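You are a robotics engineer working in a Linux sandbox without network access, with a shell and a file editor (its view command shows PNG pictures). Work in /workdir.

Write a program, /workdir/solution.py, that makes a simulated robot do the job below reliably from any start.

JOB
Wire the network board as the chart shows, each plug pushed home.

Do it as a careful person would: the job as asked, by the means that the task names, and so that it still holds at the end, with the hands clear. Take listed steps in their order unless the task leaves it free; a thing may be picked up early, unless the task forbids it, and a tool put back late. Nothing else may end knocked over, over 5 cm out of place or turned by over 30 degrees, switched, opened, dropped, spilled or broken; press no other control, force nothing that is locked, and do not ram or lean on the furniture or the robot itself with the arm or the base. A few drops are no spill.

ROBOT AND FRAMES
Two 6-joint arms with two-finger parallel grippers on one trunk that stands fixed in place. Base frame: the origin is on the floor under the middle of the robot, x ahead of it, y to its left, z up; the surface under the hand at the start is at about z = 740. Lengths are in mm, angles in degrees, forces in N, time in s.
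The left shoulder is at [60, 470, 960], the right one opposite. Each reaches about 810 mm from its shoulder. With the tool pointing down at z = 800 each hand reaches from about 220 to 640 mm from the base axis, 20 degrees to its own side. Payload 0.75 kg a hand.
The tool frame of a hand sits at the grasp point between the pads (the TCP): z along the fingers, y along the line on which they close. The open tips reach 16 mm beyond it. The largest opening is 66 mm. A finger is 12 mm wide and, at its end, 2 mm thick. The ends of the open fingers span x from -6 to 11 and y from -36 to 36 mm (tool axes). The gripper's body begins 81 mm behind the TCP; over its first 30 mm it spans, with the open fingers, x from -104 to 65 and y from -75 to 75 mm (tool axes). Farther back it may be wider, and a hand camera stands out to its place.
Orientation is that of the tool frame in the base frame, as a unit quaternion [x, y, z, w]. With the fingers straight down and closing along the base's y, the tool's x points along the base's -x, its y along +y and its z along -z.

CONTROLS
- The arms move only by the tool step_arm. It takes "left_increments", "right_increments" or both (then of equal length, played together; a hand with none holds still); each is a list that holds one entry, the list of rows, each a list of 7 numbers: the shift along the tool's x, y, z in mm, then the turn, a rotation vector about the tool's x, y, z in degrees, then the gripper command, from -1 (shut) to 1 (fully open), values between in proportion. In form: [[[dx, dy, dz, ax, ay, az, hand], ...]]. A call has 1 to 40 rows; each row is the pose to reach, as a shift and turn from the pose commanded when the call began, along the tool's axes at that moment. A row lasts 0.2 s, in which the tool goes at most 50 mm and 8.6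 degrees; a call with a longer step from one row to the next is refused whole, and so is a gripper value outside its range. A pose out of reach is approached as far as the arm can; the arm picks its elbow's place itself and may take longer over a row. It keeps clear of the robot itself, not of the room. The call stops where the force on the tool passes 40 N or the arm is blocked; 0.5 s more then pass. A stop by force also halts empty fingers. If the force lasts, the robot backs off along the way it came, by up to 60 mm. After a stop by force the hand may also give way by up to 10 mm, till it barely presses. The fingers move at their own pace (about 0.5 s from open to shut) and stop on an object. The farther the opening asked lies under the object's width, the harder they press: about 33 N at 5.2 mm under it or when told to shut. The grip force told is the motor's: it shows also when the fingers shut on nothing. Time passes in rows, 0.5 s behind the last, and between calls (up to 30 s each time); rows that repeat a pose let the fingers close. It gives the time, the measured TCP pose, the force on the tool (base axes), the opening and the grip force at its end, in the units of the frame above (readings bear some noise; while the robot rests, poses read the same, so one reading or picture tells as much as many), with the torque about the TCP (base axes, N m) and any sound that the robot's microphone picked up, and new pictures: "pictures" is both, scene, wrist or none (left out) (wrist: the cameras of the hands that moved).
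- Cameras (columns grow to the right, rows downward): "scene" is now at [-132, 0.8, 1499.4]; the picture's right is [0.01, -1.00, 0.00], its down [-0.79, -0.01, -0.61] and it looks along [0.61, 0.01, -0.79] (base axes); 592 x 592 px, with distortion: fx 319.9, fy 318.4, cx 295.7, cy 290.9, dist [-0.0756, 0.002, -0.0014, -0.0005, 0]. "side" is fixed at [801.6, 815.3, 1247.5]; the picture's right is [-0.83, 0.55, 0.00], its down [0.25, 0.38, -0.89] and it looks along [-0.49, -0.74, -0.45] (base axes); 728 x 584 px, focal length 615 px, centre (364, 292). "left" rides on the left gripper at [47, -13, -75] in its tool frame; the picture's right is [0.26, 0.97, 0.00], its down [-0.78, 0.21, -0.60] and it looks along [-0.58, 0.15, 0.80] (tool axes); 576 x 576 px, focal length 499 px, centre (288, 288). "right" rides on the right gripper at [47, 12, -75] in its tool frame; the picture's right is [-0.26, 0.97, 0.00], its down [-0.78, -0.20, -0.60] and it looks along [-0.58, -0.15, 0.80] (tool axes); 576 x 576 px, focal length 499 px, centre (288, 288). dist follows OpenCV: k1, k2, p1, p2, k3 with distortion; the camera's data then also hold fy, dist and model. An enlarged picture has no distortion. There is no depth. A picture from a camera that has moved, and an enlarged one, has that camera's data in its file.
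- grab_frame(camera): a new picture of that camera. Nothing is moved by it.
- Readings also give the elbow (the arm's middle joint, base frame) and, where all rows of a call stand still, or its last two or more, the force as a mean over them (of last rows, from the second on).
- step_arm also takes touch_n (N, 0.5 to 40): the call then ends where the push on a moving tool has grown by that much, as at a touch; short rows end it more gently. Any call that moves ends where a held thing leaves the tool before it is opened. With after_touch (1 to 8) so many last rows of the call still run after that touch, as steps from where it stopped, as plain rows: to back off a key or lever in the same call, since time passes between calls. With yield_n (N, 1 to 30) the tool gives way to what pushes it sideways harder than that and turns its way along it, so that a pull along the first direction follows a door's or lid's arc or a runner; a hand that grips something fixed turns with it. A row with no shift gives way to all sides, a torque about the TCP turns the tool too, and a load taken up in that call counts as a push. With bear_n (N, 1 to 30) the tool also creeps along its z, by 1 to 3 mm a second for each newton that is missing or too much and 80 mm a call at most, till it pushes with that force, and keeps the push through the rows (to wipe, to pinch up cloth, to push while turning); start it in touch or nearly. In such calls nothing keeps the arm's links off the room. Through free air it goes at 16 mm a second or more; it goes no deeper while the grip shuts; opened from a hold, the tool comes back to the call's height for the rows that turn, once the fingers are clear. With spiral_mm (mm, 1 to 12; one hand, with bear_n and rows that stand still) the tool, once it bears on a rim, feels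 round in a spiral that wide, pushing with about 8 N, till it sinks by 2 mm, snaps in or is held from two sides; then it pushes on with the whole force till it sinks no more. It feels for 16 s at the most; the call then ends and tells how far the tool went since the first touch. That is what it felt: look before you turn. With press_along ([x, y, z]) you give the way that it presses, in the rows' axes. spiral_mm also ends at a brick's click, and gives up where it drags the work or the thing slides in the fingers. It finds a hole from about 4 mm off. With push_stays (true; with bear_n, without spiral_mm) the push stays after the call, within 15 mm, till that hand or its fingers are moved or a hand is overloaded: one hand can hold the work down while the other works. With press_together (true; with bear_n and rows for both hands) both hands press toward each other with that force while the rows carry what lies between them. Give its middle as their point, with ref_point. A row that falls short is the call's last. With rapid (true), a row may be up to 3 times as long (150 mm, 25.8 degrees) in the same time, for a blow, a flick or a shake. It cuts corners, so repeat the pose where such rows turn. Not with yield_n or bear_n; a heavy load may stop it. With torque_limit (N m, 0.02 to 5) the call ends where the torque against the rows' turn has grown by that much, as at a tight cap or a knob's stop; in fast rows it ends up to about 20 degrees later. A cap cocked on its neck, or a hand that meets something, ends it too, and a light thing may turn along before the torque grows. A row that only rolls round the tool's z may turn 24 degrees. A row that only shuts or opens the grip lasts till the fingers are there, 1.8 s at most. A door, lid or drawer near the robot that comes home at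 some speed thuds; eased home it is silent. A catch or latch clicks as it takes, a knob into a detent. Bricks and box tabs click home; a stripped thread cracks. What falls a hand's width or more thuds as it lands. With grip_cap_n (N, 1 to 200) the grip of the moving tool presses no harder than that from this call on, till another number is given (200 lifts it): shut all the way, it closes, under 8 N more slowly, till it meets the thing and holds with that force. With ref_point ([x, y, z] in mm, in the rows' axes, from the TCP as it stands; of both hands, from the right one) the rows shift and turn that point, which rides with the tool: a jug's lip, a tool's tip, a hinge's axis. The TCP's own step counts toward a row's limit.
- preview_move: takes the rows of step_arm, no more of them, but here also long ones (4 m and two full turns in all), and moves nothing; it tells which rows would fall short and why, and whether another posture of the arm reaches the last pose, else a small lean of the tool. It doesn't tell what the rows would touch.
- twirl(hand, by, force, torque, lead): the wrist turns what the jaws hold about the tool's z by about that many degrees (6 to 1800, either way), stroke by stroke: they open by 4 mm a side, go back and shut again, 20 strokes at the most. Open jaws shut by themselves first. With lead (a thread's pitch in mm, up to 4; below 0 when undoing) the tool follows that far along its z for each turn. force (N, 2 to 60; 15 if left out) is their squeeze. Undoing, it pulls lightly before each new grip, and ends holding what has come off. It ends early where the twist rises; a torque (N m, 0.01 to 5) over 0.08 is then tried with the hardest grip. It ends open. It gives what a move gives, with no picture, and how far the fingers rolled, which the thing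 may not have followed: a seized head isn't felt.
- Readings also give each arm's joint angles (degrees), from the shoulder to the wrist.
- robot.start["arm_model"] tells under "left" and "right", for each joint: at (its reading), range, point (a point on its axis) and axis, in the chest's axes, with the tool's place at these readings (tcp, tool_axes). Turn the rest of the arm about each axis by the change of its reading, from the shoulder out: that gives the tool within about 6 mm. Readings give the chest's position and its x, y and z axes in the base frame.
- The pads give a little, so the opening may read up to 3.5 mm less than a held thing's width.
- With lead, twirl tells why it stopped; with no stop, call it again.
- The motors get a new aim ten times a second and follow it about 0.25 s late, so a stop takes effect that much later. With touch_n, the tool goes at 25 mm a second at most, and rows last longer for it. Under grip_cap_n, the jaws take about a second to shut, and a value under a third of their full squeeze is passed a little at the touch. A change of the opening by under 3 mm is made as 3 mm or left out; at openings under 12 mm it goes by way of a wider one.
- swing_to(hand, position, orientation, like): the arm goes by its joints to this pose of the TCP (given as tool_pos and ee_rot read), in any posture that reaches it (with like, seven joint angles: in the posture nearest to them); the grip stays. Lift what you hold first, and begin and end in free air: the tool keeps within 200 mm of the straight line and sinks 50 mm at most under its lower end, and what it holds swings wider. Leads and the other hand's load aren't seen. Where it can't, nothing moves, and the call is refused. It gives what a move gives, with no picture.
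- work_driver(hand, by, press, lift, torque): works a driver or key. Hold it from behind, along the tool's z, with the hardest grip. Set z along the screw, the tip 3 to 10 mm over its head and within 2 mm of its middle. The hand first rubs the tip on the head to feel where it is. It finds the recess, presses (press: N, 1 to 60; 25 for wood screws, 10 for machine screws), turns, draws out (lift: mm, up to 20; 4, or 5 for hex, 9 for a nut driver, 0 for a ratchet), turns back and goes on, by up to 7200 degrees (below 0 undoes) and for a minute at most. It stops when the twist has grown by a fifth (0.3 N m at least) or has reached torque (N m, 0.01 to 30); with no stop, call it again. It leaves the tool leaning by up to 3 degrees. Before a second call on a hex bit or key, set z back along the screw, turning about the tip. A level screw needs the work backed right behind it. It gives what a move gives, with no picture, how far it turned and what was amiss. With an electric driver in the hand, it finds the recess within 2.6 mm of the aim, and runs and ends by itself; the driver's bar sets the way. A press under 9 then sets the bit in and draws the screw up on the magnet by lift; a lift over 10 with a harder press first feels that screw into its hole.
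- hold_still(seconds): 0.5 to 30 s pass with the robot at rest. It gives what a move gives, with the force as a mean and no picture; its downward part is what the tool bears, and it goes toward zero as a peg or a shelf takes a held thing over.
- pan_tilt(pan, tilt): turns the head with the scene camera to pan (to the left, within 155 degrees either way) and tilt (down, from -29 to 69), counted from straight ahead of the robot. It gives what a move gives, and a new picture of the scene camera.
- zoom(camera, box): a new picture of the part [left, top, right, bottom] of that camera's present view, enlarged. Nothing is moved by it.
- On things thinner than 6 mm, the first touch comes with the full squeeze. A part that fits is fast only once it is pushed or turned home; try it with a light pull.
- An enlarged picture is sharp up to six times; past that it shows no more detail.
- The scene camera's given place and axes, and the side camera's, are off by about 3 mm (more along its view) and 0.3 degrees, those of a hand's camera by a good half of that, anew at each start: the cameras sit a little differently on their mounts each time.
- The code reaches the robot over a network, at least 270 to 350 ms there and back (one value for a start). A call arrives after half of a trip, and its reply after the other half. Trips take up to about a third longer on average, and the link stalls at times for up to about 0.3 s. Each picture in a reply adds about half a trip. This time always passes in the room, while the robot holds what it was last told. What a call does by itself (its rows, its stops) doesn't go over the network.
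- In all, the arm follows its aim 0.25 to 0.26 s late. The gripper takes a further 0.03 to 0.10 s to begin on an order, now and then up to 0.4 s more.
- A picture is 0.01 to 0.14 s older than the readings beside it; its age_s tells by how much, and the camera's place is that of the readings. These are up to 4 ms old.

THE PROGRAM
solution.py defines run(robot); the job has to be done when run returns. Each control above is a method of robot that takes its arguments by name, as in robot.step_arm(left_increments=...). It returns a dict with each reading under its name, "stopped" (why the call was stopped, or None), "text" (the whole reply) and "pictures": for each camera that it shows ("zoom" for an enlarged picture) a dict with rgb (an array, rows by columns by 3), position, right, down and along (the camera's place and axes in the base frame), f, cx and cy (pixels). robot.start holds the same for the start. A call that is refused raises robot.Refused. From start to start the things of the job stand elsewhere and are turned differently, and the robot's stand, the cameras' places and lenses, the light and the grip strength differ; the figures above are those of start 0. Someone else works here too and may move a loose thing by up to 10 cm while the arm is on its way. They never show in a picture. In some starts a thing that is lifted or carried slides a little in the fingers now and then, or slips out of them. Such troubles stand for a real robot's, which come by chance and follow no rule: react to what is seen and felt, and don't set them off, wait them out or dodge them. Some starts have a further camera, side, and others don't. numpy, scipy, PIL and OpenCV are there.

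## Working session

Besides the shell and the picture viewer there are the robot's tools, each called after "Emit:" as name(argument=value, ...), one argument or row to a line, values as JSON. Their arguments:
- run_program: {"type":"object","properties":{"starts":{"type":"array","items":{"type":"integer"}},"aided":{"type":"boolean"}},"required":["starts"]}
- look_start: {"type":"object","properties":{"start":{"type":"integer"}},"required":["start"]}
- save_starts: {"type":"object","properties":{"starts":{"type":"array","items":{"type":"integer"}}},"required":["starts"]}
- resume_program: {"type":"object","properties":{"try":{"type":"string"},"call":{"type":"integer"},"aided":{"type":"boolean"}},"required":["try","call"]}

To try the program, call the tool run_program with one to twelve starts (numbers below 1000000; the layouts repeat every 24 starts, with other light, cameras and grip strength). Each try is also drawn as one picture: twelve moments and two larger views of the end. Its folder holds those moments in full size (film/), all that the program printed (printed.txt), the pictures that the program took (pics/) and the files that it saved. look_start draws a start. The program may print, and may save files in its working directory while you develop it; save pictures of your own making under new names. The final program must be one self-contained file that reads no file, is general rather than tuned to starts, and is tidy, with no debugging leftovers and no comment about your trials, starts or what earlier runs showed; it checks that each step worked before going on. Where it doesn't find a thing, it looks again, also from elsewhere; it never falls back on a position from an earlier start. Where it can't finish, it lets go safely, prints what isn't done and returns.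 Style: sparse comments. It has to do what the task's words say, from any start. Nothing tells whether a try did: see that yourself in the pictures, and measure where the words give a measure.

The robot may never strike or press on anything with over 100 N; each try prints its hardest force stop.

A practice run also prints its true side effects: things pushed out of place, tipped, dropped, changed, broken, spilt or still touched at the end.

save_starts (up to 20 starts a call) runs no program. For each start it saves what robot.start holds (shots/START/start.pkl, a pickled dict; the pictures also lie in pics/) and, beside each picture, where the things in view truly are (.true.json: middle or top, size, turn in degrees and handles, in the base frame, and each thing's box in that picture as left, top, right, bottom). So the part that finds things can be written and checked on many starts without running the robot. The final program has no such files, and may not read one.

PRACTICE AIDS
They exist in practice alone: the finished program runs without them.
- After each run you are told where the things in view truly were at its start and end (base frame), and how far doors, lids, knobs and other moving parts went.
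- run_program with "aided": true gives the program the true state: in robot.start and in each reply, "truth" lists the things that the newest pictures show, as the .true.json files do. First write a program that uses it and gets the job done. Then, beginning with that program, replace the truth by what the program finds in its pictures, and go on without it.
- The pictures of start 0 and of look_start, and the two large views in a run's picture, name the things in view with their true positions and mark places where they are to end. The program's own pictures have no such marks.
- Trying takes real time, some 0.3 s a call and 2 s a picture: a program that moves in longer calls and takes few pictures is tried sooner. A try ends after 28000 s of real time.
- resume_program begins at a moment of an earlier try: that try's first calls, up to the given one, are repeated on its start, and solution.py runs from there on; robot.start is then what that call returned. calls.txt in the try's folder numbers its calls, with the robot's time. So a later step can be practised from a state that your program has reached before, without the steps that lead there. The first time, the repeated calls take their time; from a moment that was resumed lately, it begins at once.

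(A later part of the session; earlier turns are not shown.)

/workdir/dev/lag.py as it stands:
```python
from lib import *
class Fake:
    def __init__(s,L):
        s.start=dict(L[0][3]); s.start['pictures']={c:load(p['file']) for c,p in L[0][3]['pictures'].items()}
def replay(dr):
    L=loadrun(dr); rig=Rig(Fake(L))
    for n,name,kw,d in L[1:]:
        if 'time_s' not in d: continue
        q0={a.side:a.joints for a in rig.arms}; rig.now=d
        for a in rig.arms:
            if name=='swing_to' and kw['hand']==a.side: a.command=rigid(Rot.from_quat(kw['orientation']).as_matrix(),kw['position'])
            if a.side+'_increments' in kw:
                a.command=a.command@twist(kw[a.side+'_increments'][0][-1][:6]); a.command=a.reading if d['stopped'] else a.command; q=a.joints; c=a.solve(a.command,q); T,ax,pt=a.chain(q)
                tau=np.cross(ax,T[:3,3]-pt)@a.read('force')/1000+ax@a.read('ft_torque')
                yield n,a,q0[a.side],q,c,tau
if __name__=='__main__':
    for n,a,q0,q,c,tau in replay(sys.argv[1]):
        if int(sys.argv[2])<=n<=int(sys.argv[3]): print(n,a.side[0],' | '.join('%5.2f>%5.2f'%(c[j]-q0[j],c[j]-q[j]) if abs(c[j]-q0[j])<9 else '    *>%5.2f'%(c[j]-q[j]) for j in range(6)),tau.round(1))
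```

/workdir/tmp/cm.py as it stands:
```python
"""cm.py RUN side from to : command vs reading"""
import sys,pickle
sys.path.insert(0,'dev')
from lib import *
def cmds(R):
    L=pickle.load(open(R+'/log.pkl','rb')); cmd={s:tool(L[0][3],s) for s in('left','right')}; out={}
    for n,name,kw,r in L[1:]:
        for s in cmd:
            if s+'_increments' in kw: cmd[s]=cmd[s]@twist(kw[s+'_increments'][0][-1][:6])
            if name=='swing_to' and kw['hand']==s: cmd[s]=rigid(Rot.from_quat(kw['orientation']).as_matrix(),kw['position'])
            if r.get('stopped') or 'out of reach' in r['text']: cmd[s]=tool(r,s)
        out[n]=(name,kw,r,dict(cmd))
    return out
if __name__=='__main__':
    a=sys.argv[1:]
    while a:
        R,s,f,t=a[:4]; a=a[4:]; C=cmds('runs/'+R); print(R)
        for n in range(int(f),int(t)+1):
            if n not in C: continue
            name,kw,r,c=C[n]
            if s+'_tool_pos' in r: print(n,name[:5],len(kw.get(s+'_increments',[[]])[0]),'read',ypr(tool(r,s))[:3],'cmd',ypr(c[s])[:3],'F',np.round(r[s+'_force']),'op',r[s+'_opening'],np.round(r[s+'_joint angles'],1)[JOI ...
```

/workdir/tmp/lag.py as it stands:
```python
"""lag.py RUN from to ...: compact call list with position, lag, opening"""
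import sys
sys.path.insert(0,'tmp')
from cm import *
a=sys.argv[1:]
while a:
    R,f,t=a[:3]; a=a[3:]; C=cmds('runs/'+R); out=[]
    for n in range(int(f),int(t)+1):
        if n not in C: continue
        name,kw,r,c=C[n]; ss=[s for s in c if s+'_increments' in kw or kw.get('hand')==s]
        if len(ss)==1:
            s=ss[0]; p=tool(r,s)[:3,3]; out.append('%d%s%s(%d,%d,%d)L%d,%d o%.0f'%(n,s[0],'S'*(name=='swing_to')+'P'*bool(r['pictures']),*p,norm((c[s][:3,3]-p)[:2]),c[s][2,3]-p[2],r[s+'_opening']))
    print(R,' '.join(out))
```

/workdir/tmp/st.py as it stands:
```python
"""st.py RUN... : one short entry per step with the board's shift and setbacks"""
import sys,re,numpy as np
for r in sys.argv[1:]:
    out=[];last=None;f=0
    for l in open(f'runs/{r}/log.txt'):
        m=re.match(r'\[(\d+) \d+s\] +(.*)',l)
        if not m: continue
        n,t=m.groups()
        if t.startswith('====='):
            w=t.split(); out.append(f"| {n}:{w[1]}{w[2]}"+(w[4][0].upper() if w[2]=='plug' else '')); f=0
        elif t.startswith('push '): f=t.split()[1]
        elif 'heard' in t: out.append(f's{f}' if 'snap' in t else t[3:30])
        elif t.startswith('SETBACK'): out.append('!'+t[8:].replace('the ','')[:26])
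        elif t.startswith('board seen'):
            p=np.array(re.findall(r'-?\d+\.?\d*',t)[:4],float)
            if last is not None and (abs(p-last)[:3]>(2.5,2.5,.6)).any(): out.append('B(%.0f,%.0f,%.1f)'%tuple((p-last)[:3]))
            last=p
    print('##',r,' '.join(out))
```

Emit:
run_program(
  starts=[144,145,146,147,150,155,156,158,159,161,162,164],
)

```text
start 144: the program ran to its end; ended at 2149 s after 873 calls; force stops 0; side effects: none; picture: runs/027_start144/film.png
truly, at the start (base frame, mm): network board middle [573.0, 51.0, 815.0], turned -91.0 degrees; blue network lead middle [466.0, 281.0, 751.0]; network plug middle [435.0, 409.0, 747.0], turned 36.0 degrees; network plug middle [475.0, 414.0, 747.0], turned 30.0 degrees; yellow network lead middle [318.0, 265.0, 753.0]; network plug middle [348.0, 394.0, 747.0], turned 10.0 degrees; network plug middle [386.0, 380.0, 747.0], turned 1.0 degrees; green network lead middle [291.0, 258.0, 746.0]; network plug middle [242.0, 380.0, 748.0], turned 46.0 degrees; network plug middle [281.0, 391.0, 747.0], turned 49.0 degrees; black power lead middle [337.0, -278.0, 743.0]; power plug middle [323.0, -148.0, 745.0], turned 0.0 degrees; power plug middle [363.0, -148.0, 745.0], turned 0.0 degrees; black power lead middle [227.0, -236.0, 742.0]; power plug middle [229.0, -105.0, 745.0], turned -7.0 degrees; power plug middle [269.0, -110.0, 745.0], turned -7.0 degrees
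truly, at the end (base frame, mm): network board middle [573.0, 51.0, 815.0], turned -91.0 degrees; blue network lead middle [386.0, 251.0, 760.0]; network plug middle [496.0, 302.0, 774.0], turned -90.0 degrees; network plug middle [495.0, 229.0, 774.0], turned 89.0 degrees; yellow network lead middle [445.0, 53.0, 784.0]; network plug middle [492.0, -119.0, 774.0], turned 87.0 degrees; network plug middle [495.0, 147.0, 774.0], turned 89.0 degrees; green network lead middle [417.0, -68.0, 771.0]; network plug middle [491.0, -237.0, 774.0], turned -91.0 degrees; network plug middle [494.0, 104.0, 774.0], turned 92.0 degrees; black power lead middle [370.0, 86.0, 754.0]; power plug middle [492.0, 188.0, 774.0], turned -84.0 degrees; power plug middle [492.0, -8.0, 774.0], turned -56.0 degrees; black power lead middle [363.0, -107.0, 754.0]; power plug middle [491.0, -50.0, 773.0], turned -87.0 degrees; power plug middle [490.0, -164.0, 774.0], turned -89.0 degrees
12 of 12 plugs are home

start 145: the program ran to its end; ended at 2185 s after 921 calls; force stops 0; side effects: none; picture: runs/027_start145/film.png
truly, at the start (base frame, mm): network board middle [591.0, 61.0, 815.0], turned -91.0 degrees; blue network lead middle [404.0, 162.0, 745.0]; network plug middle [411.0, 292.0, 748.0], turned -99.0 degrees; network plug middle [435.0, 291.0, 747.0], turned 13.0 degrees; yellow network lead middle [372.0, 247.0, 749.0]; network plug middle [343.0, 377.0, 747.0], turned 34.0 degrees; network plug middle [383.0, 381.0, 747.0], turned -17.0 degrees; green network lead middle [330.0, 208.0, 754.0]; network plug middle [244.0, 309.0, 748.0], turned 117.0 degrees; network plug middle [278.0, 329.0, 747.0], turned 47.0 degrees; black power lead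 middle [337.0, -278.0, 743.0]; power plug middle [323.0, -148.0, 745.0], turned 0.0 degrees; power plug middle [363.0, -148.0, 745.0], turned 0.0 degrees; black power lead middle [258.0, -232.0, 743.0]; power plug middle [234.0, -104.0, 745.0], turned 4.0 degrees; power plug middle [274.0, -101.0, 745.0], turned 5.0 degrees
truly, at the end (base frame, mm): network board middle [592.0, 61.0, 815.0], turned -91.0 degrees; blue network lead middle [431.0, 121.0, 752.0]; network plug middle [480.0, 141.0, 754.0], turned 123.0 degrees; network plug middle [430.0, 288.0, 747.0], turned 23.0 degrees; yellow network lead middle [458.0, 36.0, 775.0]; network plug middle [507.0, -108.0, 774.0], turned -94.0 degrees; network plug middle [515.0, 157.0, 774.0], turned 91.0 degrees; green network lead middle [361.0, 8.0, 758.0]; network plug middle [286.0, -11.0, 754.0], turned 3.0 degrees; network plug middle [514.0, 116.0, 774.0], turned -92.0 degrees; black power lead middle [410.0, 71.0, 761.0]; power plug middle [514.0, 199.0, 774.0], turned -88.0 degrees; power plug middle [509.0, 3.0, 774.0], turned 74.0 degrees; black power lead middle [382.0, -80.0, 753.0]; power plug middle [509.0, -39.0, 774.0], turned -89.0 degrees; power plug middle [506.0, -153.0, 774.0], turned -89.0 degrees
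trying again: the plug has slipped too far in the fingers
trying again: the cable is not where it was seen
trying again: the plug does not lie as it was seen
trying again: the plug does not lie as it was seen
trying again: the plug does not lie as it was seen
trying again: the socket is not seen
trying again: the cable is not where it was seen
trying again: the plug does not lie as it was seen
trying again: the plug does not lie as it was seen
trying again: the plug does not lie as it was seen
not done: the green lead from router LAN 2 to hub LAN
not done: the blue lead from modem LAN to router WAN
9 of 12 plugs are home

start 146: the program ran to its end; ended at 2230 s after 926 calls; force stops 0; side effects: none; picture: runs/027_start146/film.png
truly, at the start (base frame, mm): network board middle [578.0, 64.0, 815.0], turned -91.0 degrees; blue network lead middle [437.0, 257.0, 751.0]; network plug middle [413.0, 386.0, 747.0], turned 33.0 degrees; network plug middle [453.0, 389.0, 747.0], turned 28.0 degrees; yellow network lead middle [361.0, 227.0, 746.0]; network plug middle [334.0, 357.0, 747.0], turned 33.0 degrees; network plug middle [374.0, 360.0, 747.0], turned 22.0 degrees; green network lead middle [326.0, 174.0, 751.0]; network plug middle [253.0, 286.0, 748.0], turned 107.0 degrees; network plug middle [290.0, 301.0, 747.0], turned 37.0 degrees; black power lead middle [334.0, -280.0, 743.0]; power plug middle [323.0, -150.0, 745.0], turned -1.0 degrees; power plug middle [363.0, -151.0, 745.0], turned -1.0 degrees; black power lead middle [230.0, -295.0, 742.0]; power plug middle [233.0, -164.0, 745.0], turned -8.0 degrees; power plug middle [273.0, -170.0, 745.0], turned -8.0 degrees
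truly, at the end (base frame, mm): network board middle [578.0, 64.0, 815.0], turned -91.0 degrees; blue network lead middle [380.0, 273.0, 767.0]; network plug middle [504.0, 316.0, 774.0], turned -91.0 degrees; network plug middle [503.0, 243.0, 774.0], turned 88.0 degrees; yellow network lead middle [435.0, 33.0, 770.0]; network plug middle [496.0, -106.0, 774.0], turned -92.0 degrees; network plug middle [501.0, 160.0, 774.0], turned -89.0 degrees; green network lead middle [420.0, -30.0, 763.0]; network plug middle [492.0, -222.0, 774.0], turned -93.0 degrees; network plug middle [500.0, 118.0, 774.0], turned 91.0 degrees; black power lead middle [406.0, 86.0, 784.0]; power plug middle [500.0, 202.0, 774.0], turned -89.0 degrees; power plug middle [496.0, 6.0, 774.0], turned -85.0 degrees; black power lead middle [367.0, -92.0, 752.0]; power plug middle [495.0, -36.0, 774.0], turned -90.0 degrees; power plug middle [493.0, -150.0, 773.0], turned -89.0 degrees
trying again: the fingers do not hold the plug's body
12 of 12 plugs are home

start 147: the program ran to its end; ended at 2233 s after 873 calls; force stops 0; side effects: none; picture: runs/027_start147/film.png
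truly, at the start (base frame, mm): network board middle [576.0, 62.0, 815.0], turned -87.0 degrees; blue network lead middle [429.0, 270.0, 751.0]; network plug middle [417.0, 402.0, 747.0], turned 28.0 degrees; network plug middle [457.0, 401.0, 747.0], turned 23.0 degrees; yellow network lead middle [311.0, 151.0, 746.0]; network plug middle [326.0, 283.0, 747.0], turned -42.0 degrees; network plug middle [364.0, 274.0, 747.0], turned 4.0 degrees; green network lead middle [261.0, 199.0, 749.0]; network plug middle [243.0, 330.0, 748.0], turned 31.0 degrees; network plug middle [283.0, 331.0, 747.0], turned 24.0 degrees; black power lead middle [345.0, -278.0, 744.0]; power plug middle [324.0, -148.0, 745.0], turned 1.0 degrees; power plug middle [364.0, -148.0, 745.0], turned 1.0 degrees; black power lead middle [318.0, -334.0, 743.0]; power plug middle [249.0, -223.0, 745.0], turned 25.0 degrees; power plug middle [286.0, -206.0, 745.0], turned 25.0 degrees
truly, at the end (base frame, mm): network board middle [505.0, 125.0, 822.0], turned -83.0 degrees; blue network lead middle [418.0, 283.0, 746.0]; network plug middle [395.0, 405.0, 748.0], turned 6.0 degrees; network plug middle [412.0, 421.0, 746.0], turned 7.0 degrees; yellow network lead middle [268.0, 346.0, 749.0]; network plug middle [302.0, 215.0, 747.0], turned -57.0 degrees; network plug middle [372.0, 275.0, 747.0], turned -52.0 degrees; green network lead middle [260.0, 235.0, 723.0]; network plug middle [202.0, 248.0, 542.0], turned -13.0 degrees; network plug middle [420.0, 169.0, 782.0], turned 95.0 degrees; black power lead middle [341.0, 189.0, 768.0]; power plug middle [408.0, 250.0, 783.0], turned -77.0 degrees; power plug middle [432.0, 56.0, 779.0], turned 44.0 degrees; black power lead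 middle [381.0, -3.0, 765.0]; power plug middle [450.0, -98.0, 776.0], turned 90.0 degrees; black power lead middle [314.0, 259.0, 762.0]
trying again: the lead has caught on something
trying again: the plug does not enter the socket
trying again: the fingers missed the cable
trying again: the lead has caught on something
trying again: the lead has caught on something
trying again: the cable offers no free place to grip
trying again: the cable is not where it was seen
trying again: the cable is not where it was seen
trying again: the cable is not where it was seen
trying again: the cable is not where it was seen
not done: the green lead from router LAN 2 to hub LAN
not done: the yellow lead from router LAN 1 to drive LAN
not done: the blue lead from modem LAN to router WAN
7 of 12 plugs are home

start 150: the program ran to its end; ended at 2757 s after 1155 calls; force stops 0; side effects: none; picture: runs/027_start150/film.png
truly, at the start (base frame, mm): network board middle [560.0, -21.0, 815.0], turned -89.0 degrees; blue network lead middle [455.0, 275.0, 744.0]; network plug middle [418.0, 402.0, 747.0], turned 43.0 degrees; network plug middle [457.0, 409.0, 747.0], turned 46.0 degrees; yellow network lead middle [311.0, 142.0, 752.0]; network plug middle [328.0, 272.0, 748.0], turned -11.0 degrees; network plug middle [367.0, 264.0, 747.0], turned 9.0 degrees; green network lead middle [328.0, 266.0, 745.0]; network plug middle [265.0, 384.0, 747.0], turned 11.0 degrees; network plug middle [303.0, 398.0, 747.0], turned 45.0 degrees; black power lead middle [337.0, -278.0, 743.0]; power plug middle [323.0, -148.0, 745.0], turned 0.0 degrees; power plug middle [363.0, -148.0, 745.0], turned 0.0 degrees; black power lead middle [242.0, -284.0, 743.0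]; power plug middle [250.0, -154.0, 745.0], turned -10.0 degrees; power plug middle [289.0, -161.0, 745.0], turned -10.0 degrees
truly, at the end (base frame, mm): network board middle [558.0, -22.0, 815.0], turned -88.0 degrees; blue network lead middle [421.0, 179.0, 757.0]; network plug middle [472.0, 226.0, 774.0], turned -89.0 degrees; network plug middle [473.0, 153.0, 774.0], turned 91.0 degrees; yellow network lead middle [392.0, -26.0, 763.0]; network plug middle [483.0, -196.0, 774.0], turned -89.0 degrees; network plug middle [476.0, 70.0, 774.0], turned 94.0 degrees; green network lead middle [419.0, -142.0, 778.0]; network plug middle [486.0, -313.0, 774.0], turned -91.0 degrees; network plug middle [477.0, 28.0, 774.0], turned 94.0 degrees; black power lead middle [356.0, 0.0, 753.0]; power plug middle [473.0, 111.0, 774.0], turned -85.0 degrees; power plug middle [479.0, -84.0, 773.0], turned -84.0 degrees; black power lead middle [354.0, -187.0, 754.0]; power plug middle [480.0, -126.0, 773.0], turned -86.0 degrees; power plug middle [483.0, -240.0, 774.0], turned -86.0 degrees
trying again: the plug does not lie as it was seen
trying again: the lead has caught on something
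trying again: the lead has caught on something
trying again: the lead has caught on something
trying again: the lead has caught on something
trying again: the lead has caught on something
trying again: the lead has caught on something
trying again: the cable offers no free place to grip
trying again: the lead has caught on something
12 of 12 plugs are home

start 155: the program ran to its end; ended at 2212 s after 904 calls; force stops 0; side effects: none; picture: runs/027_start155/film.png
truly, at the start (base frame, mm): network board middle [575.0, -58.0, 815.0], turned -89.0 degrees; blue network lead middle [418.0, 209.0, 744.0]; network plug middle [452.0, 337.0, 747.0], turned -47.0 degrees; network plug middle [489.0, 322.0, 747.0], turned -3.0 degrees; yellow network lead middle [376.0, 212.0, 750.0]; network plug middle [349.0, 342.0, 747.0], turned 36.0 degrees; network plug middle [389.0, 345.0, 747.0], turned 10.0 degrees; green network lead middle [257.0, 209.0, 751.0]; network plug middle [246.0, 341.0, 747.0], turned 27.0 degrees; network plug middle [286.0, 339.0, 747.0], turned 20.0 degrees; black power lead middle [339.0, -327.0, 743.0]; power plug middle [324.0, -196.0, 745.0], turned 0.0 degrees; power plug middle [364.0, -196.0, 745.0], turned 0.0 degrees; black power lead middle [334.0, -344.0, 744.0]; power plug middle [251.0, -244.0, 745.0], turned 33.0 degrees; power plug middle [285.0, -222.0, 745.0], turned 33.0 degrees
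truly, at the end (base frame, mm): network board middle [575.0, -58.0, 815.0], turned -89.0 degrees; blue network lead middle [363.0, 162.0, 769.0]; network plug middle [492.0, 118.0, 774.0], turned 91.0 degrees; network plug middle [491.0, 190.0, 774.0], turned 91.0 degrees; yellow network lead middle [452.0, -145.0, 771.0]; network plug middle [499.0, -232.0, 774.0], turned 92.0 degrees; network plug middle [493.0, 35.0, 774.0], turned 93.0 degrees; green network lead middle [436.0, -193.0, 768.0]; network plug middle [501.0, -349.0, 774.0], turned 91.0 degrees; network plug middle [494.0, -7.0, 774.0], turned 93.0 degrees; black power lead middle [421.0, -78.0, 755.0]; power plug middle [491.0, 76.0, 774.0], turned -87.0 degrees; power plug middle [494.0, -120.0, 774.0], turned -86.0 degrees; black power lead middle [434.0, -280.0, 750.0]; power plug middle [497.0, -275.0, 773.0], turned -86.0 degrees; power plug middle [496.0, -162.0, 773.0], turned -81.0 degrees
12 of 12 plugs are home

start 156: the program ran to its end; ended at 2173 s after 825 calls; force stops 0; side effects: none; picture: runs/027_start156/film.png
truly, at the start (base frame, mm): network board middle [522.0, -47.0, 815.0], turned -95.0 degrees; blue network lead middle [414.0, 222.0, 751.0]; network plug middle [395.0, 353.0, 747.0], turned 31.0 degrees; network plug middle [435.0, 354.0, 747.0], turned 27.0 degrees; yellow network lead middle [322.0, 222.0, 746.0]; network plug middle [286.0, 349.0, 747.0], turned 39.0 degrees; network plug middle [326.0, 355.0, 747.0], turned 25.0 degrees; green network lead middle [287.0, 166.0, 751.0]; network plug middle [206.0, 272.0, 748.0], turned 109.0 degrees; network plug middle [242.0, 290.0, 747.0], turned 40.0 degrees; black power lead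 middle [283.0, -328.0, 744.0]; power plug middle [267.0, -199.0, 745.0], turned 6.0 degrees; power plug middle [314.0, -198.0, 745.0], turned 1.0 degrees; black power lead middle [283.0, -242.0, 743.0]; power plug middle [197.0, -142.0, 745.0], turned 33.0 degrees; power plug middle [231.0, -120.0, 745.0], turned 34.0 degrees
truly, at the end (base frame, mm): network board middle [522.0, -47.0, 815.0], turned -95.0 degrees; blue network lead middle [414.0, 222.0, 751.0]; network plug middle [395.0, 353.0, 748.0], turned 91.0 degrees; network plug middle [435.0, 354.0, 747.0], turned 24.0 degrees; yellow network lead middle [347.0, -55.0, 765.0]; network plug middle [428.0, -211.0, 774.0], turned 85.0 degrees; network plug middle [451.0, 54.0, 774.0], turned -93.0 degrees; green network lead middle [260.0, 13.0, 752.0]; network plug middle [114.0, 22.0, 649.0], turned -112.0 degrees; network plug middle [448.0, 13.0, 774.0], turned -94.0 degrees; black power lead middle [329.0, -23.0, 752.0]; power plug middle [453.0, 96.0, 774.0], turned -82.0 degrees; power plug middle [436.0, -99.0, 774.0], turned -92.0 degrees; black power lead middle [302.0, -194.0, 751.0]; power plug middle [432.0, -141.0, 773.0], turned -86.0 degrees; power plug middle [423.0, -255.0, 774.0], turned 84.0 degrees
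trying again: the lead has caught on something
trying again: the cable is not where it was seen
trying again: the cable is not where it was seen
trying again: the cable is not where it was seen
trying again: the fingers missed the cable
trying again: the plug does not lie as it was seen
trying again: the plug does not lie as it was seen
trying again: the plug is not where it was seen
trying again: the fingers missed the cable
trying again: the fingers missed the cable
not done: the green lead from router LAN 2 to hub LAN
not done: the blue lead from modem LAN to router WAN
9 of 12 plugs are home

start 158: the program ran to its end; ended at 1774 s after 749 calls; force stops 0; side effects: none; picture: runs/027_start158/film.png
truly, at the start (base frame, mm): network board middle [599.0, 21.0, 815.0], turned -90.0 degrees; blue network lead middle [450.0, 276.0, 751.0]; network plug middle [408.0, 401.0, 747.0], turned 41.0 degrees; network plug middle [447.0, 409.0, 747.0], turned 35.0 degrees; yellow network lead middle [348.0, 240.0, 750.0]; network plug middle [333.0, 372.0, 747.0], turned 26.0 degrees; network plug middle [373.0, 371.0, 747.0], turned 20.0 degrees; green network lead middle [322.0, 141.0, 752.0]; network plug middle [261.0, 257.0, 747.0], turned 52.0 degrees; network plug middle [298.0, 273.0, 747.0], turned 44.0 degrees; black power lead middle [393.0, -158.0, 743.0]; power plug middle [429.0, -31.0, 745.0], turned -24.0 degrees; power plug middle [466.0, -48.0, 745.0], turned -24.0 degrees; black power lead middle [319.0, -258.0, 745.0]; power plug middle [274.0, -136.0, 745.0], turned 14.0 degrees; power plug middle [313.0, -126.0, 745.0], turned 14.0 degrees
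truly, at the end (base frame, mm): network board middle [599.0, 21.0, 815.0], turned -90.0 degrees; blue network lead middle [390.0, 229.0, 763.0]; network plug middle [521.0, 272.0, 774.0], turned -90.0 degrees; network plug middle [521.0, 199.0, 774.0], turned -90.0 degrees; yellow network lead middle [404.0, -10.0, 758.0]; network plug middle [519.0, -150.0, 774.0], turned 87.0 degrees; network plug middle [520.0, 116.0, 774.0], turned 92.0 degrees; green network lead middle [477.0, -115.0, 775.0]; network plug middle [518.0, -267.0, 774.0], turned -91.0 degrees; network plug middle [520.0, 74.0, 774.0], turned -88.0 degrees; black power lead middle [417.0, 155.0, 753.0]; power plug middle [520.0, 314.0, 774.0], turned 88.0 degrees; power plug middle [517.0, 4.0, 774.0], turned 84.0 degrees; black power lead middle [389.0, -139.0, 756.0]; power plug middle [517.0, -81.0, 774.0], turned -88.0 degrees; power plug middle [517.0, -194.0, 774.0], turned -88.0 degrees
12 of 12 plugs are home

start 159: the program ran to its end; ended at 2159 s after 896 calls; force stops 0; side effects: none; picture: runs/027_start159/film.png
truly, at the start (base frame, mm): network board middle [584.0, -40.0, 815.0], turned -92.0 degrees; blue network lead middle [388.0, 254.0, 745.0]; network plug middle [412.0, 384.0, 747.0], turned -43.0 degrees; network plug middle [450.0, 373.0, 747.0], turned 2.0 degrees; yellow network lead middle [342.0, 271.0, 746.0]; network plug middle [327.0, 403.0, 747.0], turned -25.0 degrees; network plug middle [367.0, 402.0, 747.0], turned 4.0 degrees; green network lead middle [297.0, 246.0, 750.0]; network plug middle [245.0, 368.0, 747.0], turned 44.0 degrees; network plug middle [283.0, 379.0, 747.0], turned 36.0 degrees; black power lead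 middle [335.0, -276.0, 743.0]; power plug middle [324.0, -146.0, 745.0], turned -2.0 degrees; power plug middle [364.0, -147.0, 745.0], turned -1.0 degrees; black power lead middle [243.0, -360.0, 743.0]; power plug middle [264.0, -231.0, 745.0], turned -15.0 degrees; power plug middle [302.0, -242.0, 745.0], turned -15.0 degrees
truly, at the end (base frame, mm): network board middle [584.0, -40.0, 815.0], turned -92.0 degrees; blue network lead middle [408.0, 141.0, 759.0]; network plug middle [513.0, 213.0, 774.0], turned -91.0 degrees; network plug middle [512.0, 140.0, 774.0], turned 88.0 degrees; yellow network lead middle [419.0, -32.0, 770.0]; network plug middle [498.0, -208.0, 774.0], turned 86.0 degrees; network plug middle [508.0, 58.0, 774.0], turned 88.0 degrees; green network lead middle [441.0, -173.0, 771.0]; network plug middle [492.0, -325.0, 774.0], turned 88.0 degrees; network plug middle [506.0, 16.0, 774.0], turned 90.0 degrees; black power lead middle [383.0, -2.0, 753.0]; power plug middle [508.0, 99.0, 774.0], turned -89.0 degrees; power plug middle [499.0, -96.0, 774.0], turned -89.0 degrees; black power lead middle [369.0, -193.0, 754.0]; power plug middle [499.0, -139.0, 774.0], turned -90.0 degrees; power plug middle [495.0, -252.0, 774.0], turned -89.0 degrees
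12 of 12 plugs are home

start 161: the program ran to its end; ended at 2157 s after 916 calls; force stops 0; side effects: none; picture: runs/027_start161/film.png
truly, at the start (base frame, mm): network board middle [584.0, -7.0, 815.0], turned -94.0 degrees; blue network lead middle [432.0, 281.0, 751.0]; network plug middle [447.0, 412.0, 747.0], turned 16.0 degrees; network plug middle [486.0, 403.0, 747.0], turned 11.0 degrees; yellow network lead middle [335.0, 272.0, 747.0]; network plug middle [340.0, 404.0, 748.0], turned 20.0 degrees; network plug middle [379.0, 397.0, 747.0], turned 8.0 degrees; green network lead middle [290.0, 270.0, 755.0]; network plug middle [258.0, 398.0, 747.0], turned 37.0 degrees; network plug middle [298.0, 403.0, 747.0], turned 15.0 degrees; black power lead middle [346.0, -278.0, 744.0]; power plug middle [324.0, -148.0, 745.0], turned 0.0 degrees; power plug middle [364.0, -148.0, 745.0], turned 1.0 degrees; black power lead middle [266.0, -237.0, 743.0]; power plug middle [253.0, -108.0, 745.0], turned 0.0 degrees; power plug middle [293.0, -107.0, 745.0], turned 0.0 degrees
truly, at the end (base frame, mm): network board middle [584.0, -7.0, 815.0], turned -94.0 degrees; blue network lead middle [387.0, 214.0, 763.0]; network plug middle [521.0, 248.0, 774.0], turned -93.0 degrees; network plug middle [515.0, 175.0, 774.0], turned -94.0 degrees; yellow network lead middle [435.0, -33.0, 779.0]; network plug middle [494.0, -174.0, 774.0], turned 88.0 degrees; network plug middle [511.0, 93.0, 774.0], turned -92.0 degrees; green network lead middle [404.0, -116.0, 761.0]; network plug middle [486.0, -289.0, 774.0], turned 84.0 degrees; network plug middle [508.0, 51.0, 774.0], turned 89.0 degrees; black power lead middle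 [383.0, 38.0, 754.0]; black power lead middle [368.0, -154.0, 750.0]; power plug middle [497.0, -103.0, 773.0], turned -90.0 degrees; black power lead middle [447.0, 144.0, 763.0]; power plug middle [522.0, 290.0, 774.0], turned -94.0 degrees; power plug middle [502.0, -19.0, 774.0], turned -89.0 degrees
12 of 12 plugs are home

start 162: the program ran to its end; ended at 1007 s after 375 calls; force stops 0; side effects: none; picture: runs/027_start162/film.png
truly, at the start (base frame, mm): network board middle [587.0, 27.0, 815.0], turned -90.0 degrees; blue network lead middle [400.0, 294.0, 745.0]; network plug middle [435.0, 422.0, 747.0], turned -41.0 degrees; network plug middle [472.0, 405.0, 747.0], turned 1.0 degrees; yellow network lead middle [336.0, 247.0, 747.0]; network plug middle [330.0, 379.0, 748.0], turned 25.0 degrees; network plug middle [370.0, 376.0, 747.0], turned 13.0 degrees; green network lead middle [292.0, 242.0, 754.0]; network plug middle [250.0, 368.0, 747.0], turned 42.0 degrees; network plug middle [289.0, 375.0, 747.0], turned 22.0 degrees; black power lead middle [340.0, -278.0, 743.0]; power plug middle [324.0, -148.0, 745.0], turned 1.0 degrees; power plug middle [364.0, -148.0, 745.0], turned 1.0 degrees; black power lead middle [285.0, -252.0, 743.0]; power plug middle [249.0, -127.0, 745.0], turned 11.0 degrees; power plug middle [289.0, -120.0, 745.0], turned 12.0 degrees
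truly, at the end (base frame, mm): network board middle [587.0, 27.0, 815.0], turned -90.0 degrees; blue network lead middle [400.0, 294.0, 745.0]; network plug middle [435.0, 422.0, 747.0], turned -41.0 degrees; network plug middle [472.0, 405.0, 747.0], turned 1.0 degrees; yellow network lead middle [336.0, 247.0, 747.0]; network plug middle [330.0, 379.0, 748.0], turned 25.0 degrees; network plug middle [370.0, 376.0, 747.0], turned 13.0 degrees; green network lead middle [292.0, 242.0, 754.0]; network plug middle [250.0, 368.0, 747.0], turned 42.0 degrees; network plug middle [289.0, 375.0, 747.0], turned 22.0 degrees; black power lead middle [475.0, 21.0, 749.0]; power plug middle [507.0, -33.0, 774.0], turned 48.0 degrees; power plug middle [453.0, 214.0, 746.0], turned 172.0 degrees; black power lead middle [392.0, 44.0, 761.0]; power plug middle [506.0, 163.0, 774.0], turned -89.0 degrees; power plug middle [468.0, 15.0, 751.0], turned -143.0 degrees
trying again: the cable offers no free place to grip
trying again: the lead has caught on something
trying again: the fingers missed the cable
trying again: the fingers do not hold the plug's body
trying again: the cable offers no free place to grip
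trying again: the cable offers no free place to grip
trying again: the cable offers no free place to grip
trying again: the cable offers no free place to grip
trying again: the cable offers no free place to grip
trying again: the cable offers no free place to grip
not done: the black lead from battery 5 V to drive 5 V
not done: the green lead from router LAN 2 to hub LAN
not done: the yellow lead from router LAN 1 to drive LAN
not done: the blue lead from modem LAN to router WAN
4 of 12 plugs are home

start 164: the program ran to its end; ended at 1995 s after 849 calls; force stops 0; side effects: none; picture: runs/027_start164/film.png
truly, at the start (base frame, mm): network board middle [575.0, 44.0, 815.0], turned -87.0 degrees; blue network lead middle [411.0, 264.0, 751.0]; network plug middle [407.0, 396.0, 747.0], turned 24.0 degrees; network plug middle [446.0, 392.0, 747.0], turned 19.0 degrees; yellow network lead middle [343.0, 263.0, 751.0]; network plug middle [332.0, 396.0, 747.0], turned 28.0 degrees; network plug middle [372.0, 393.0, 747.0], turned 14.0 degrees; green network lead middle [318.0, 188.0, 752.0]; network plug middle [246.0, 298.0, 747.0], turned 56.0 degrees; network plug middle [282.0, 317.0, 747.0], turned 41.0 degrees; black power lead middle [332.0, -258.0, 743.0]; power plug middle [324.0, -127.0, 745.0], turned -2.0 degrees; power plug middle [363.0, -129.0, 745.0], turned -2.0 degrees; black power lead middle [236.0, -177.0, 743.0]; power plug middle [251.0, -47.0, 745.0], turned -13.0 degrees; power plug middle [290.0, -56.0, 745.0], turned -12.0 degrees
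truly, at the end (base frame, mm): network board middle [575.0, 44.0, 815.0], turned -87.0 degrees; blue network lead middle [358.0, 250.0, 765.0]; network plug middle [482.0, 289.0, 774.0], turned -86.0 degrees; network plug middle [486.0, 216.0, 774.0], turned 93.0 degrees; yellow network lead middle [406.0, 6.0, 771.0]; network plug middle [506.0, -133.0, 774.0], turned -85.0 degrees; network plug middle [490.0, 133.0, 774.0], turned 96.0 degrees; green network lead middle [415.0, -81.0, 762.0]; network plug middle [512.0, -249.0, 774.0], turned -88.0 degrees; network plug middle [493.0, 91.0, 774.0], turned -84.0 degrees; black power lead middle [370.0, 66.0, 755.0]; power plug middle [487.0, 175.0, 774.0], turned -82.0 degrees; power plug middle [498.0, -21.0, 774.0], turned -84.0 degrees; black power lead middle [376.0, -131.0, 753.0]; power plug middle [500.0, -63.0, 773.0], turned -84.0 degrees; power plug middle [506.0, -177.0, 774.0], turned -84.0 degrees
12 of 12 plugs are home
```

```bash
cd /workdir; grep -l "heard: pop\|thud" runs/027_*/log.txt; python tmp/st.py 027_start145 027_start147 027_start156 027_start150 | sed -E 's/^(## [^ ]+) .*:8plug[RL][^|]*\|/\1 ../'; python tmp/st.py 027_start162
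```

```text
## 027_start145 .. 341:5plugL s12 | 418:11tow | 463:4plugL s14 | 512:9tow | 557:9plugR s8 | 624:11pull | 651:11plugR !plug has slipped too far i | 783:11drag !cable is not where it was  | 791:11plugR !plug does not lie as it wa | 800:11pull !plug does not lie as it wa | 809:11plugR !plug does not lie as it wa | 818:11tow | 842:11plugR !socket is not seen | 891:11drag !cable is not where it was  | 899:11tow !plug does not lie as it wa | 908:11pull !plug does not lie as it wa | 917:11plugR !plug does not lie as it wa
## 027_start147 .. 341:5plugL s12 | 416:4plugL !lead has caught on somethi B(-80,60,5.6) | 446:4drag | 480:4plugL !plug does not enter socket B(32,4,-5.8) | 580:4pull !fingers missed cable B(-0,7,0.0) | 596:4tow !lead has caught on somethi | 626:4drag !lead has caught on somethi B(-17,-8,3.1) | 653:4drag | 682:5look | 695:11drag | 736:5look | 749:5look | 761:11drag | 794:5look | 807:5look | 820:5look | 833:11drag !cable offers no free place | 838:11drag !cable is not where it was  | 848:11drag !cable is not where it was  | 858:11drag !cable is not where it was  | 868:11drag !cable is not where it was 
## 027_start156 .. 451:5plugL s12 | 523:4plugL s12 | 594:9tow | 629:9plugR s12 | 701:5look | 714:11drag !cable is not where it was  | 722:5look | 734:11drag !cable is not where it was  | 742:5look | 755:11drag !cable is not where it was  | 763:11drag !fingers missed cable | 776:11plugR !plug does not lie as it wa | 785:11pull !plug does not lie as it wa | 794:11pull !plug is not where it was s | 802:11drag !fingers missed cable | 816:11drag !fingers missed cable
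## 027_start150 .. 362:5plugL s14 | 437:4plugL s12 | 506:9tow | 545:9plugR s14 | 618:11tow | 657:5look | 670:11pull !plug does not lie as it wa | 679:11drag | 712:11tow | 740:11plugR s12 | 808:2plugL !lead has caught on somethi | 826:2drag !lead has caught on somethi | 840:2drag !lead has caught on somethi | 854:2drag !lead has caught on somethi | 868:2drag !lead has caught on somethi | 883:2plugL !lead has caught on somethi | 901:2drag !cable offers no free place | 906:2tow !lead has caught on somethi | 926:2pull | 969:2pull | 1002:2plugL s14 | 1077:1plugL s14
## 027_start162 | 17:6plugR s8 | 61:0tow | 91:0plugL s8 | 136:7plugR s8 | 181:3tow | 210:3plugL s12 | 252:10drag !cable offers no free place | 257:8pull !lead has caught on somethi | 284:8drag !fingers missed cable | 297:8tow !fingers do not hold plug's | 312:8look | 325:8look | 337:10drag !cable offers no free place | 342:8look | 355:10drag !cable offers no free place | 360:10drag !cable offers no free place | 365:8drag !cable offers no free place | 370:10drag !cable offers no free place | 375:8drag !cable offers no free place
```

```bash
cd /workdir && python tmp/st.py 027_start144 027_start146 027_start155 027_start158 027_start159 027_start161 027_start164 | sed -E 's/^(## [^ ]+) .*:8plug[RL][^|]*\|/\1 ../'
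```

```text
## 027_start144 .. 358:5plugL s14 | 435:4plugL s12 | 482:9tow | 528:9plugR s12 | 596:5look | 609:11drag | 640:11tow | 672:11plugR s12 | 740:2plugL s12 | 831:1plugL s12
## 027_start146 .. 350:5plugL s14 | 423:11tow | 470:11plugR s14 | 538:4pull | 574:4plugL !fingers do not hold plug's | 586:4drag | 609:4plugL s22 | 657:9tow | 685:9plugR s16 | 756:2plugL s14 | 847:1plugL s12
## 027_start155 .. 334:5plugL s12 | 412:5look | 425:11drag | 459:11plugR s8 | 532:4plugL s12 | 614:9tow | 650:9plugR s12 | 718:2plugL s12 | 801:1pull | 832:1plugL s12
## 027_start158 .. 293:4plugL s8 | 375:9tow | 410:9plugR s12 | 451:5plugL s12 | 526:11tow | 567:11plugR s12 | 618:2plugL s12 | 707:1plugL s12
## 027_start159 .. 336:5plugL s14 | 414:4plugL s12 | 486:9tow | 523:5look | 536:11tow | 569:11plugR s12 | 642:9pull | 670:9plugR s12 | 739:2plugL s12 | 820:1plugL s14
## 027_start161 .. 354:5plugL s12 | 429:4plugL s14 B(-0,-3,-0.0) | 503:9tow | 547:9plugR s12 B(0,3,0.0) | 616:5look | 629:11drag | 661:11tow | 687:11pull | 715:11plugR s12 | 786:2plugL s12 | 873:1plugL s14 B(0,-5,-0.0)
## 027_start164 .. 339:4plugL s14 | 427:5plugL s8 | 500:9tow | 527:9tow | 558:9plugR s14 | 625:11tow | 667:11plugR s14 | 721:2plugL s12 | 806:1plugL s14
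```

```bash
cd /workdir && cat tmp/svm.py; python tmp/svm.py 0.6 027_start162 17 312
```

```text
"""svm.py scale RUN from to [RUN from to ...] : one row per run"""
import sys,glob,cv2,numpy as np
k=float(sys.argv[1]); A=sys.argv[2:]; ims=[]
for r,a,b in zip(A[::3],A[1::3],A[2::3]):
    for f in sorted(glob.glob('runs/%s/sv*.jpg'%r)):
        if int(a)<=int(f[-8:-4])<=int(b):
            im=cv2.resize(cv2.imread(f)[40:410,60:980],None,fx=k,fy=k,interpolation=cv2.INTER_AREA); cv2.putText(im,r[9:]+':'+f[-7:-4],(4,16),0,.55,(0,0,255),2); ims.append(im)
n=min(len(ims),int(1700/ims[0].shape[1])); ims+=[ims[0]*0]*(-len(ims)%n); cv2.imwrite('tmp/m.png',np.vstack([np.hstack(ims[i:i+n]) for i in range(0,len(ims),n)]))
```

View /workdir/tmp/m.png

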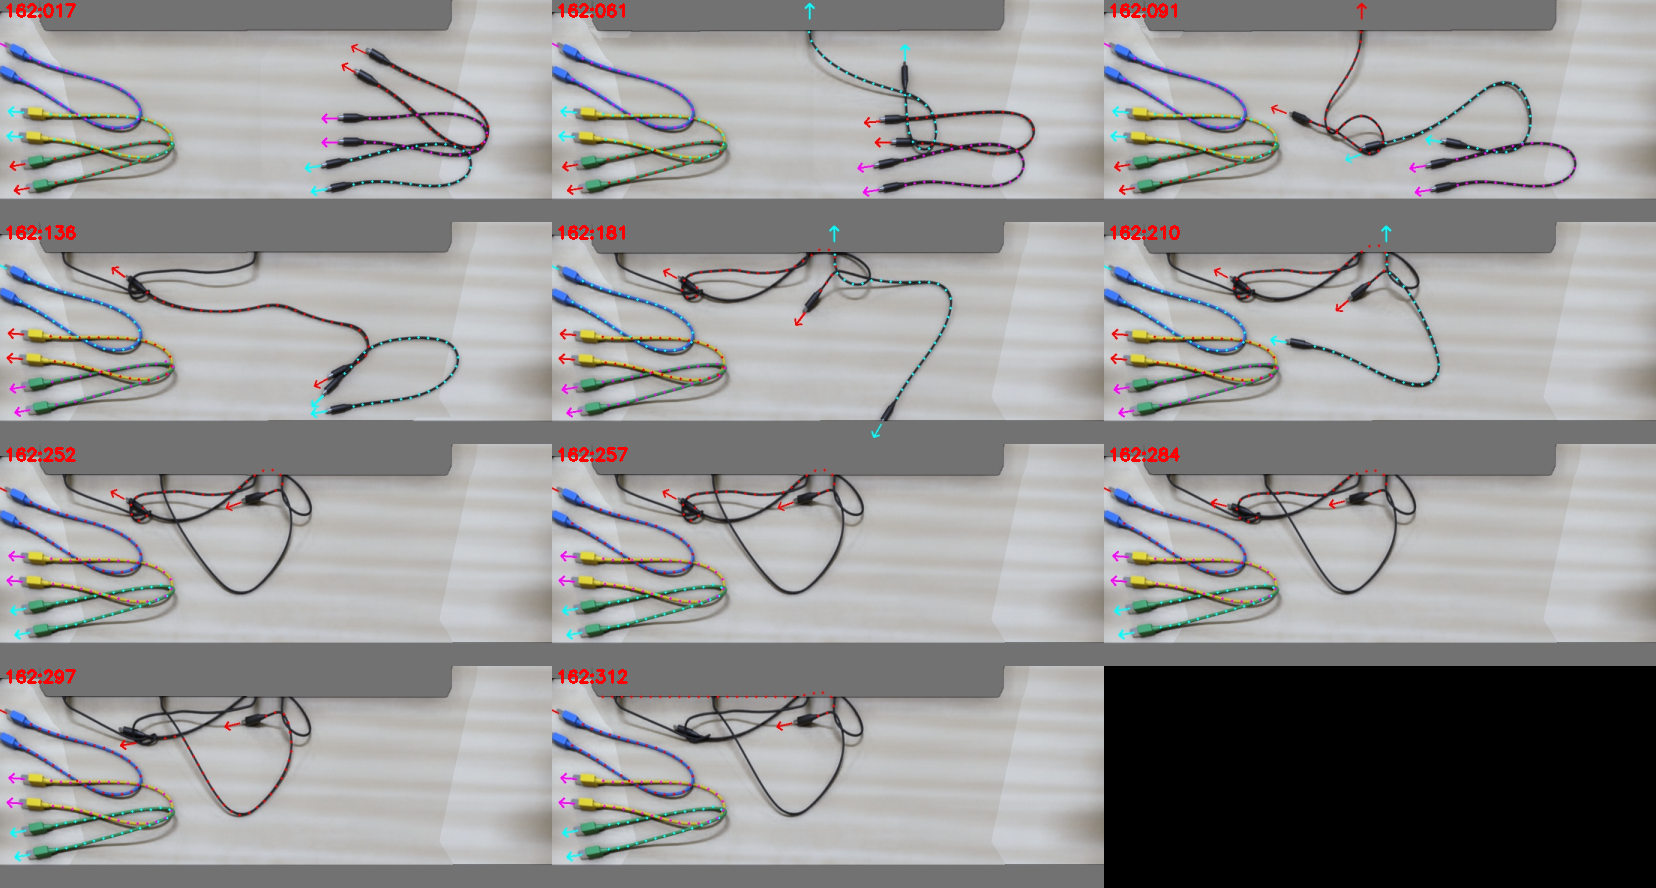

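```bash
cd /workdir; python tmp/svm.py 0.6 027_start145 341 842 027_start147 341 480
```

```text
(no output)
```

View /workdir/tmp/m.png

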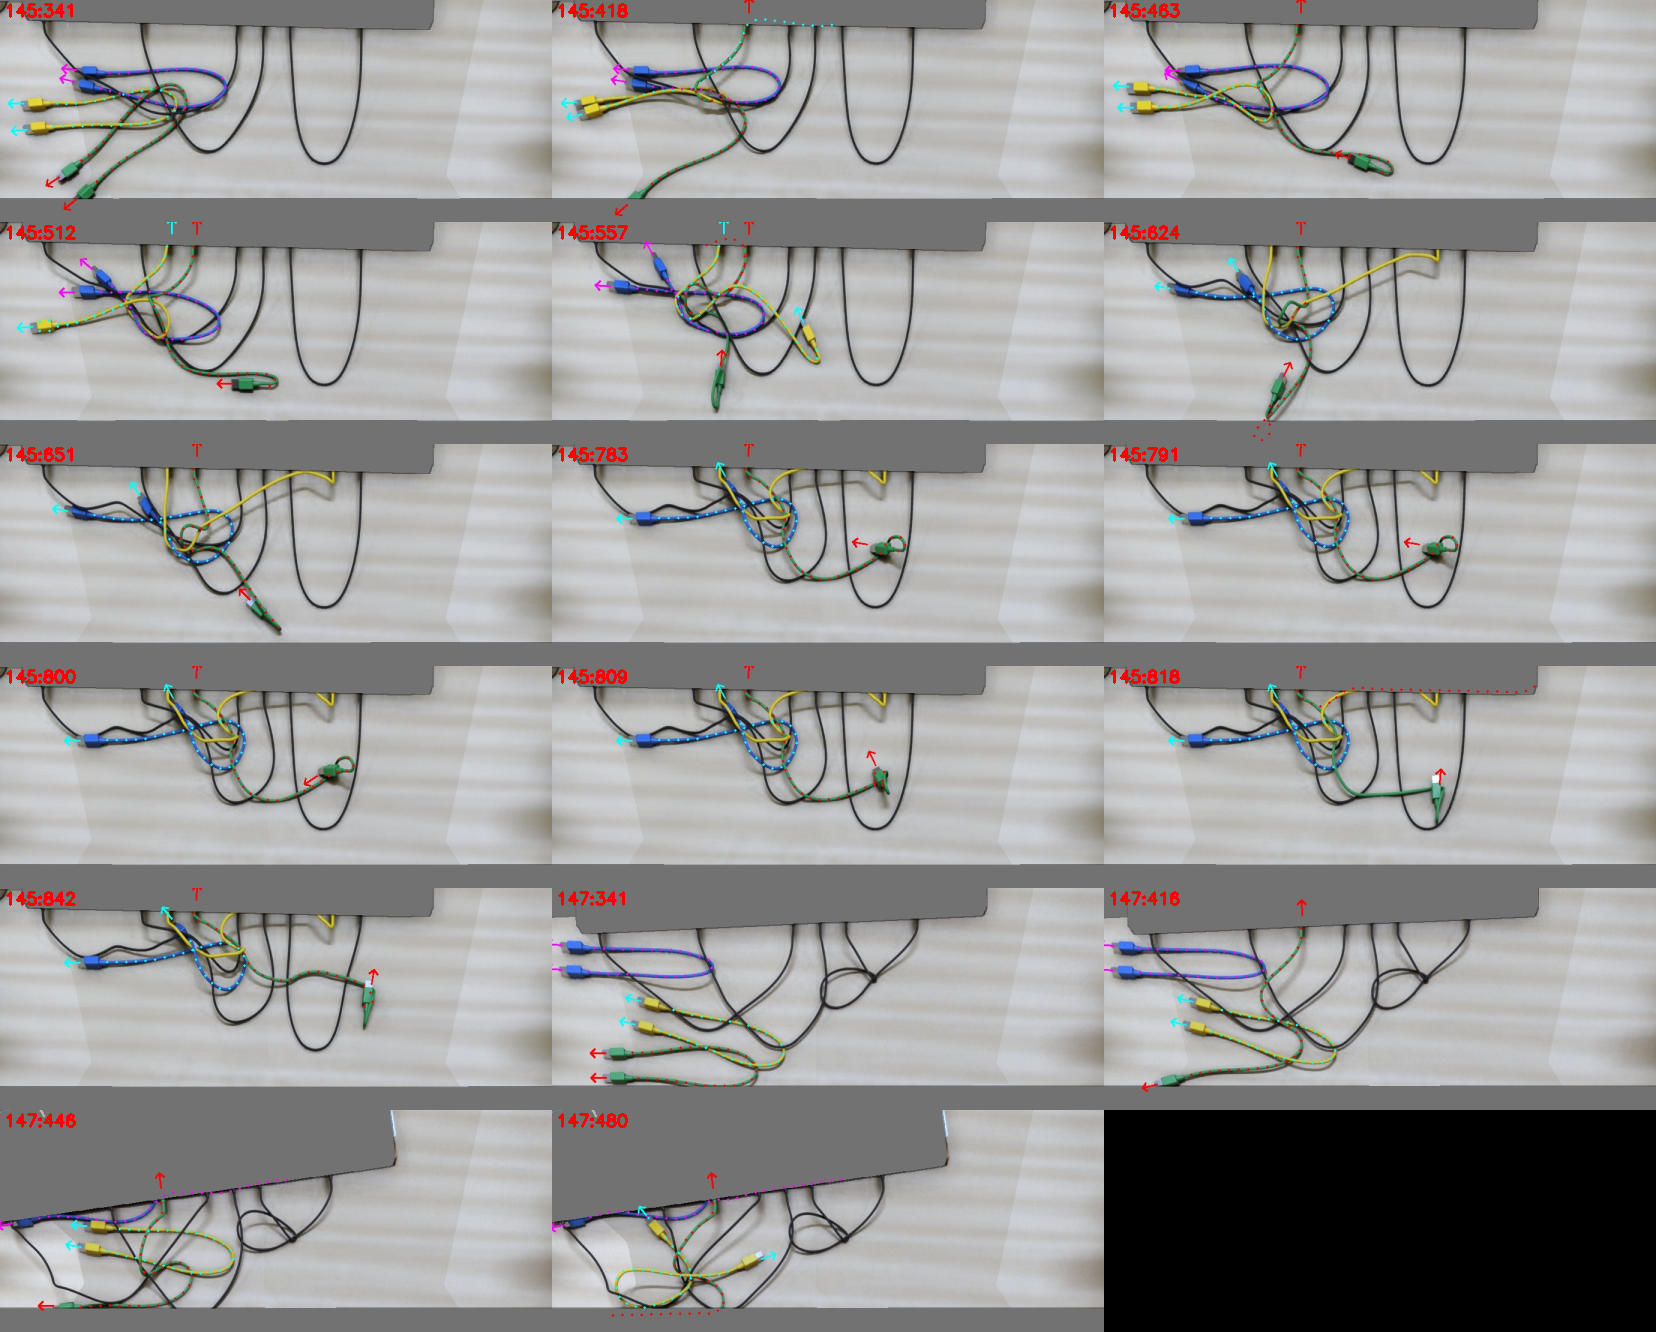

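```bash
cd /workdir && tmp/rg 027_start147 416 446 . 150 | grep -v "locate"; python tmp/lag.py 027_start147 420 440 | cut -c1-170
```

```text
[416] board seen [521.38 60.35 2.43] 0.77 [506.15 55.36 2.66]
[416] proud (25.18321, 5)
[416] survey [0, 3, 5, 6, 7, 8, 10] [] blu c-2 420,402,85 461,401,85 | yel c3 325,282,75 364,271,75 | gre c0 #5 238,330,105
[416] ===== 4 plug in left 65.24 0 [367 283 75.] [4, 9, 'left', 30, 0]
[422] shut 12.1 [-0.4 -1.6 0 0.2 0.1 0.2] [368 284.1 746.9 75.5 -3.4 -1.9]
[424] free True False [(430.0, 271.0, 855.0)]
[430] snag [-3.94 -18.59 3.34] [-2.2 9.9 -4.2] [435.13 239.47 855.69]
[431] SETBACK the lead has caught on something
[446] board seen [441.83 120.75 8.01] 0.53 [506.15 55.36 2.66]
[446] proud (19.986729, 5)
[446] survey [0, 3, 5, 6, 7, 8, 10] [] blu c21 374,397,100 | yel c1 327,283,80 364,273,85 | gre c22 #5 233,328,90
[446] ===== 4 drag -4 0 [365 285 85.] ['left']
[446] draw to [281.3 318 750 -75.1 0 0 ] 193 280
027_start147 420l(364,273,760)L5,-3 o28 421l(365,273,760)L5,-2 o28 422l(367,273,760)L4,-3 o12 423l(366,271,796)L3,5 o12 424lP(366,271,808)L4,6 o12 425l(365,272,830)L4,5 o
```

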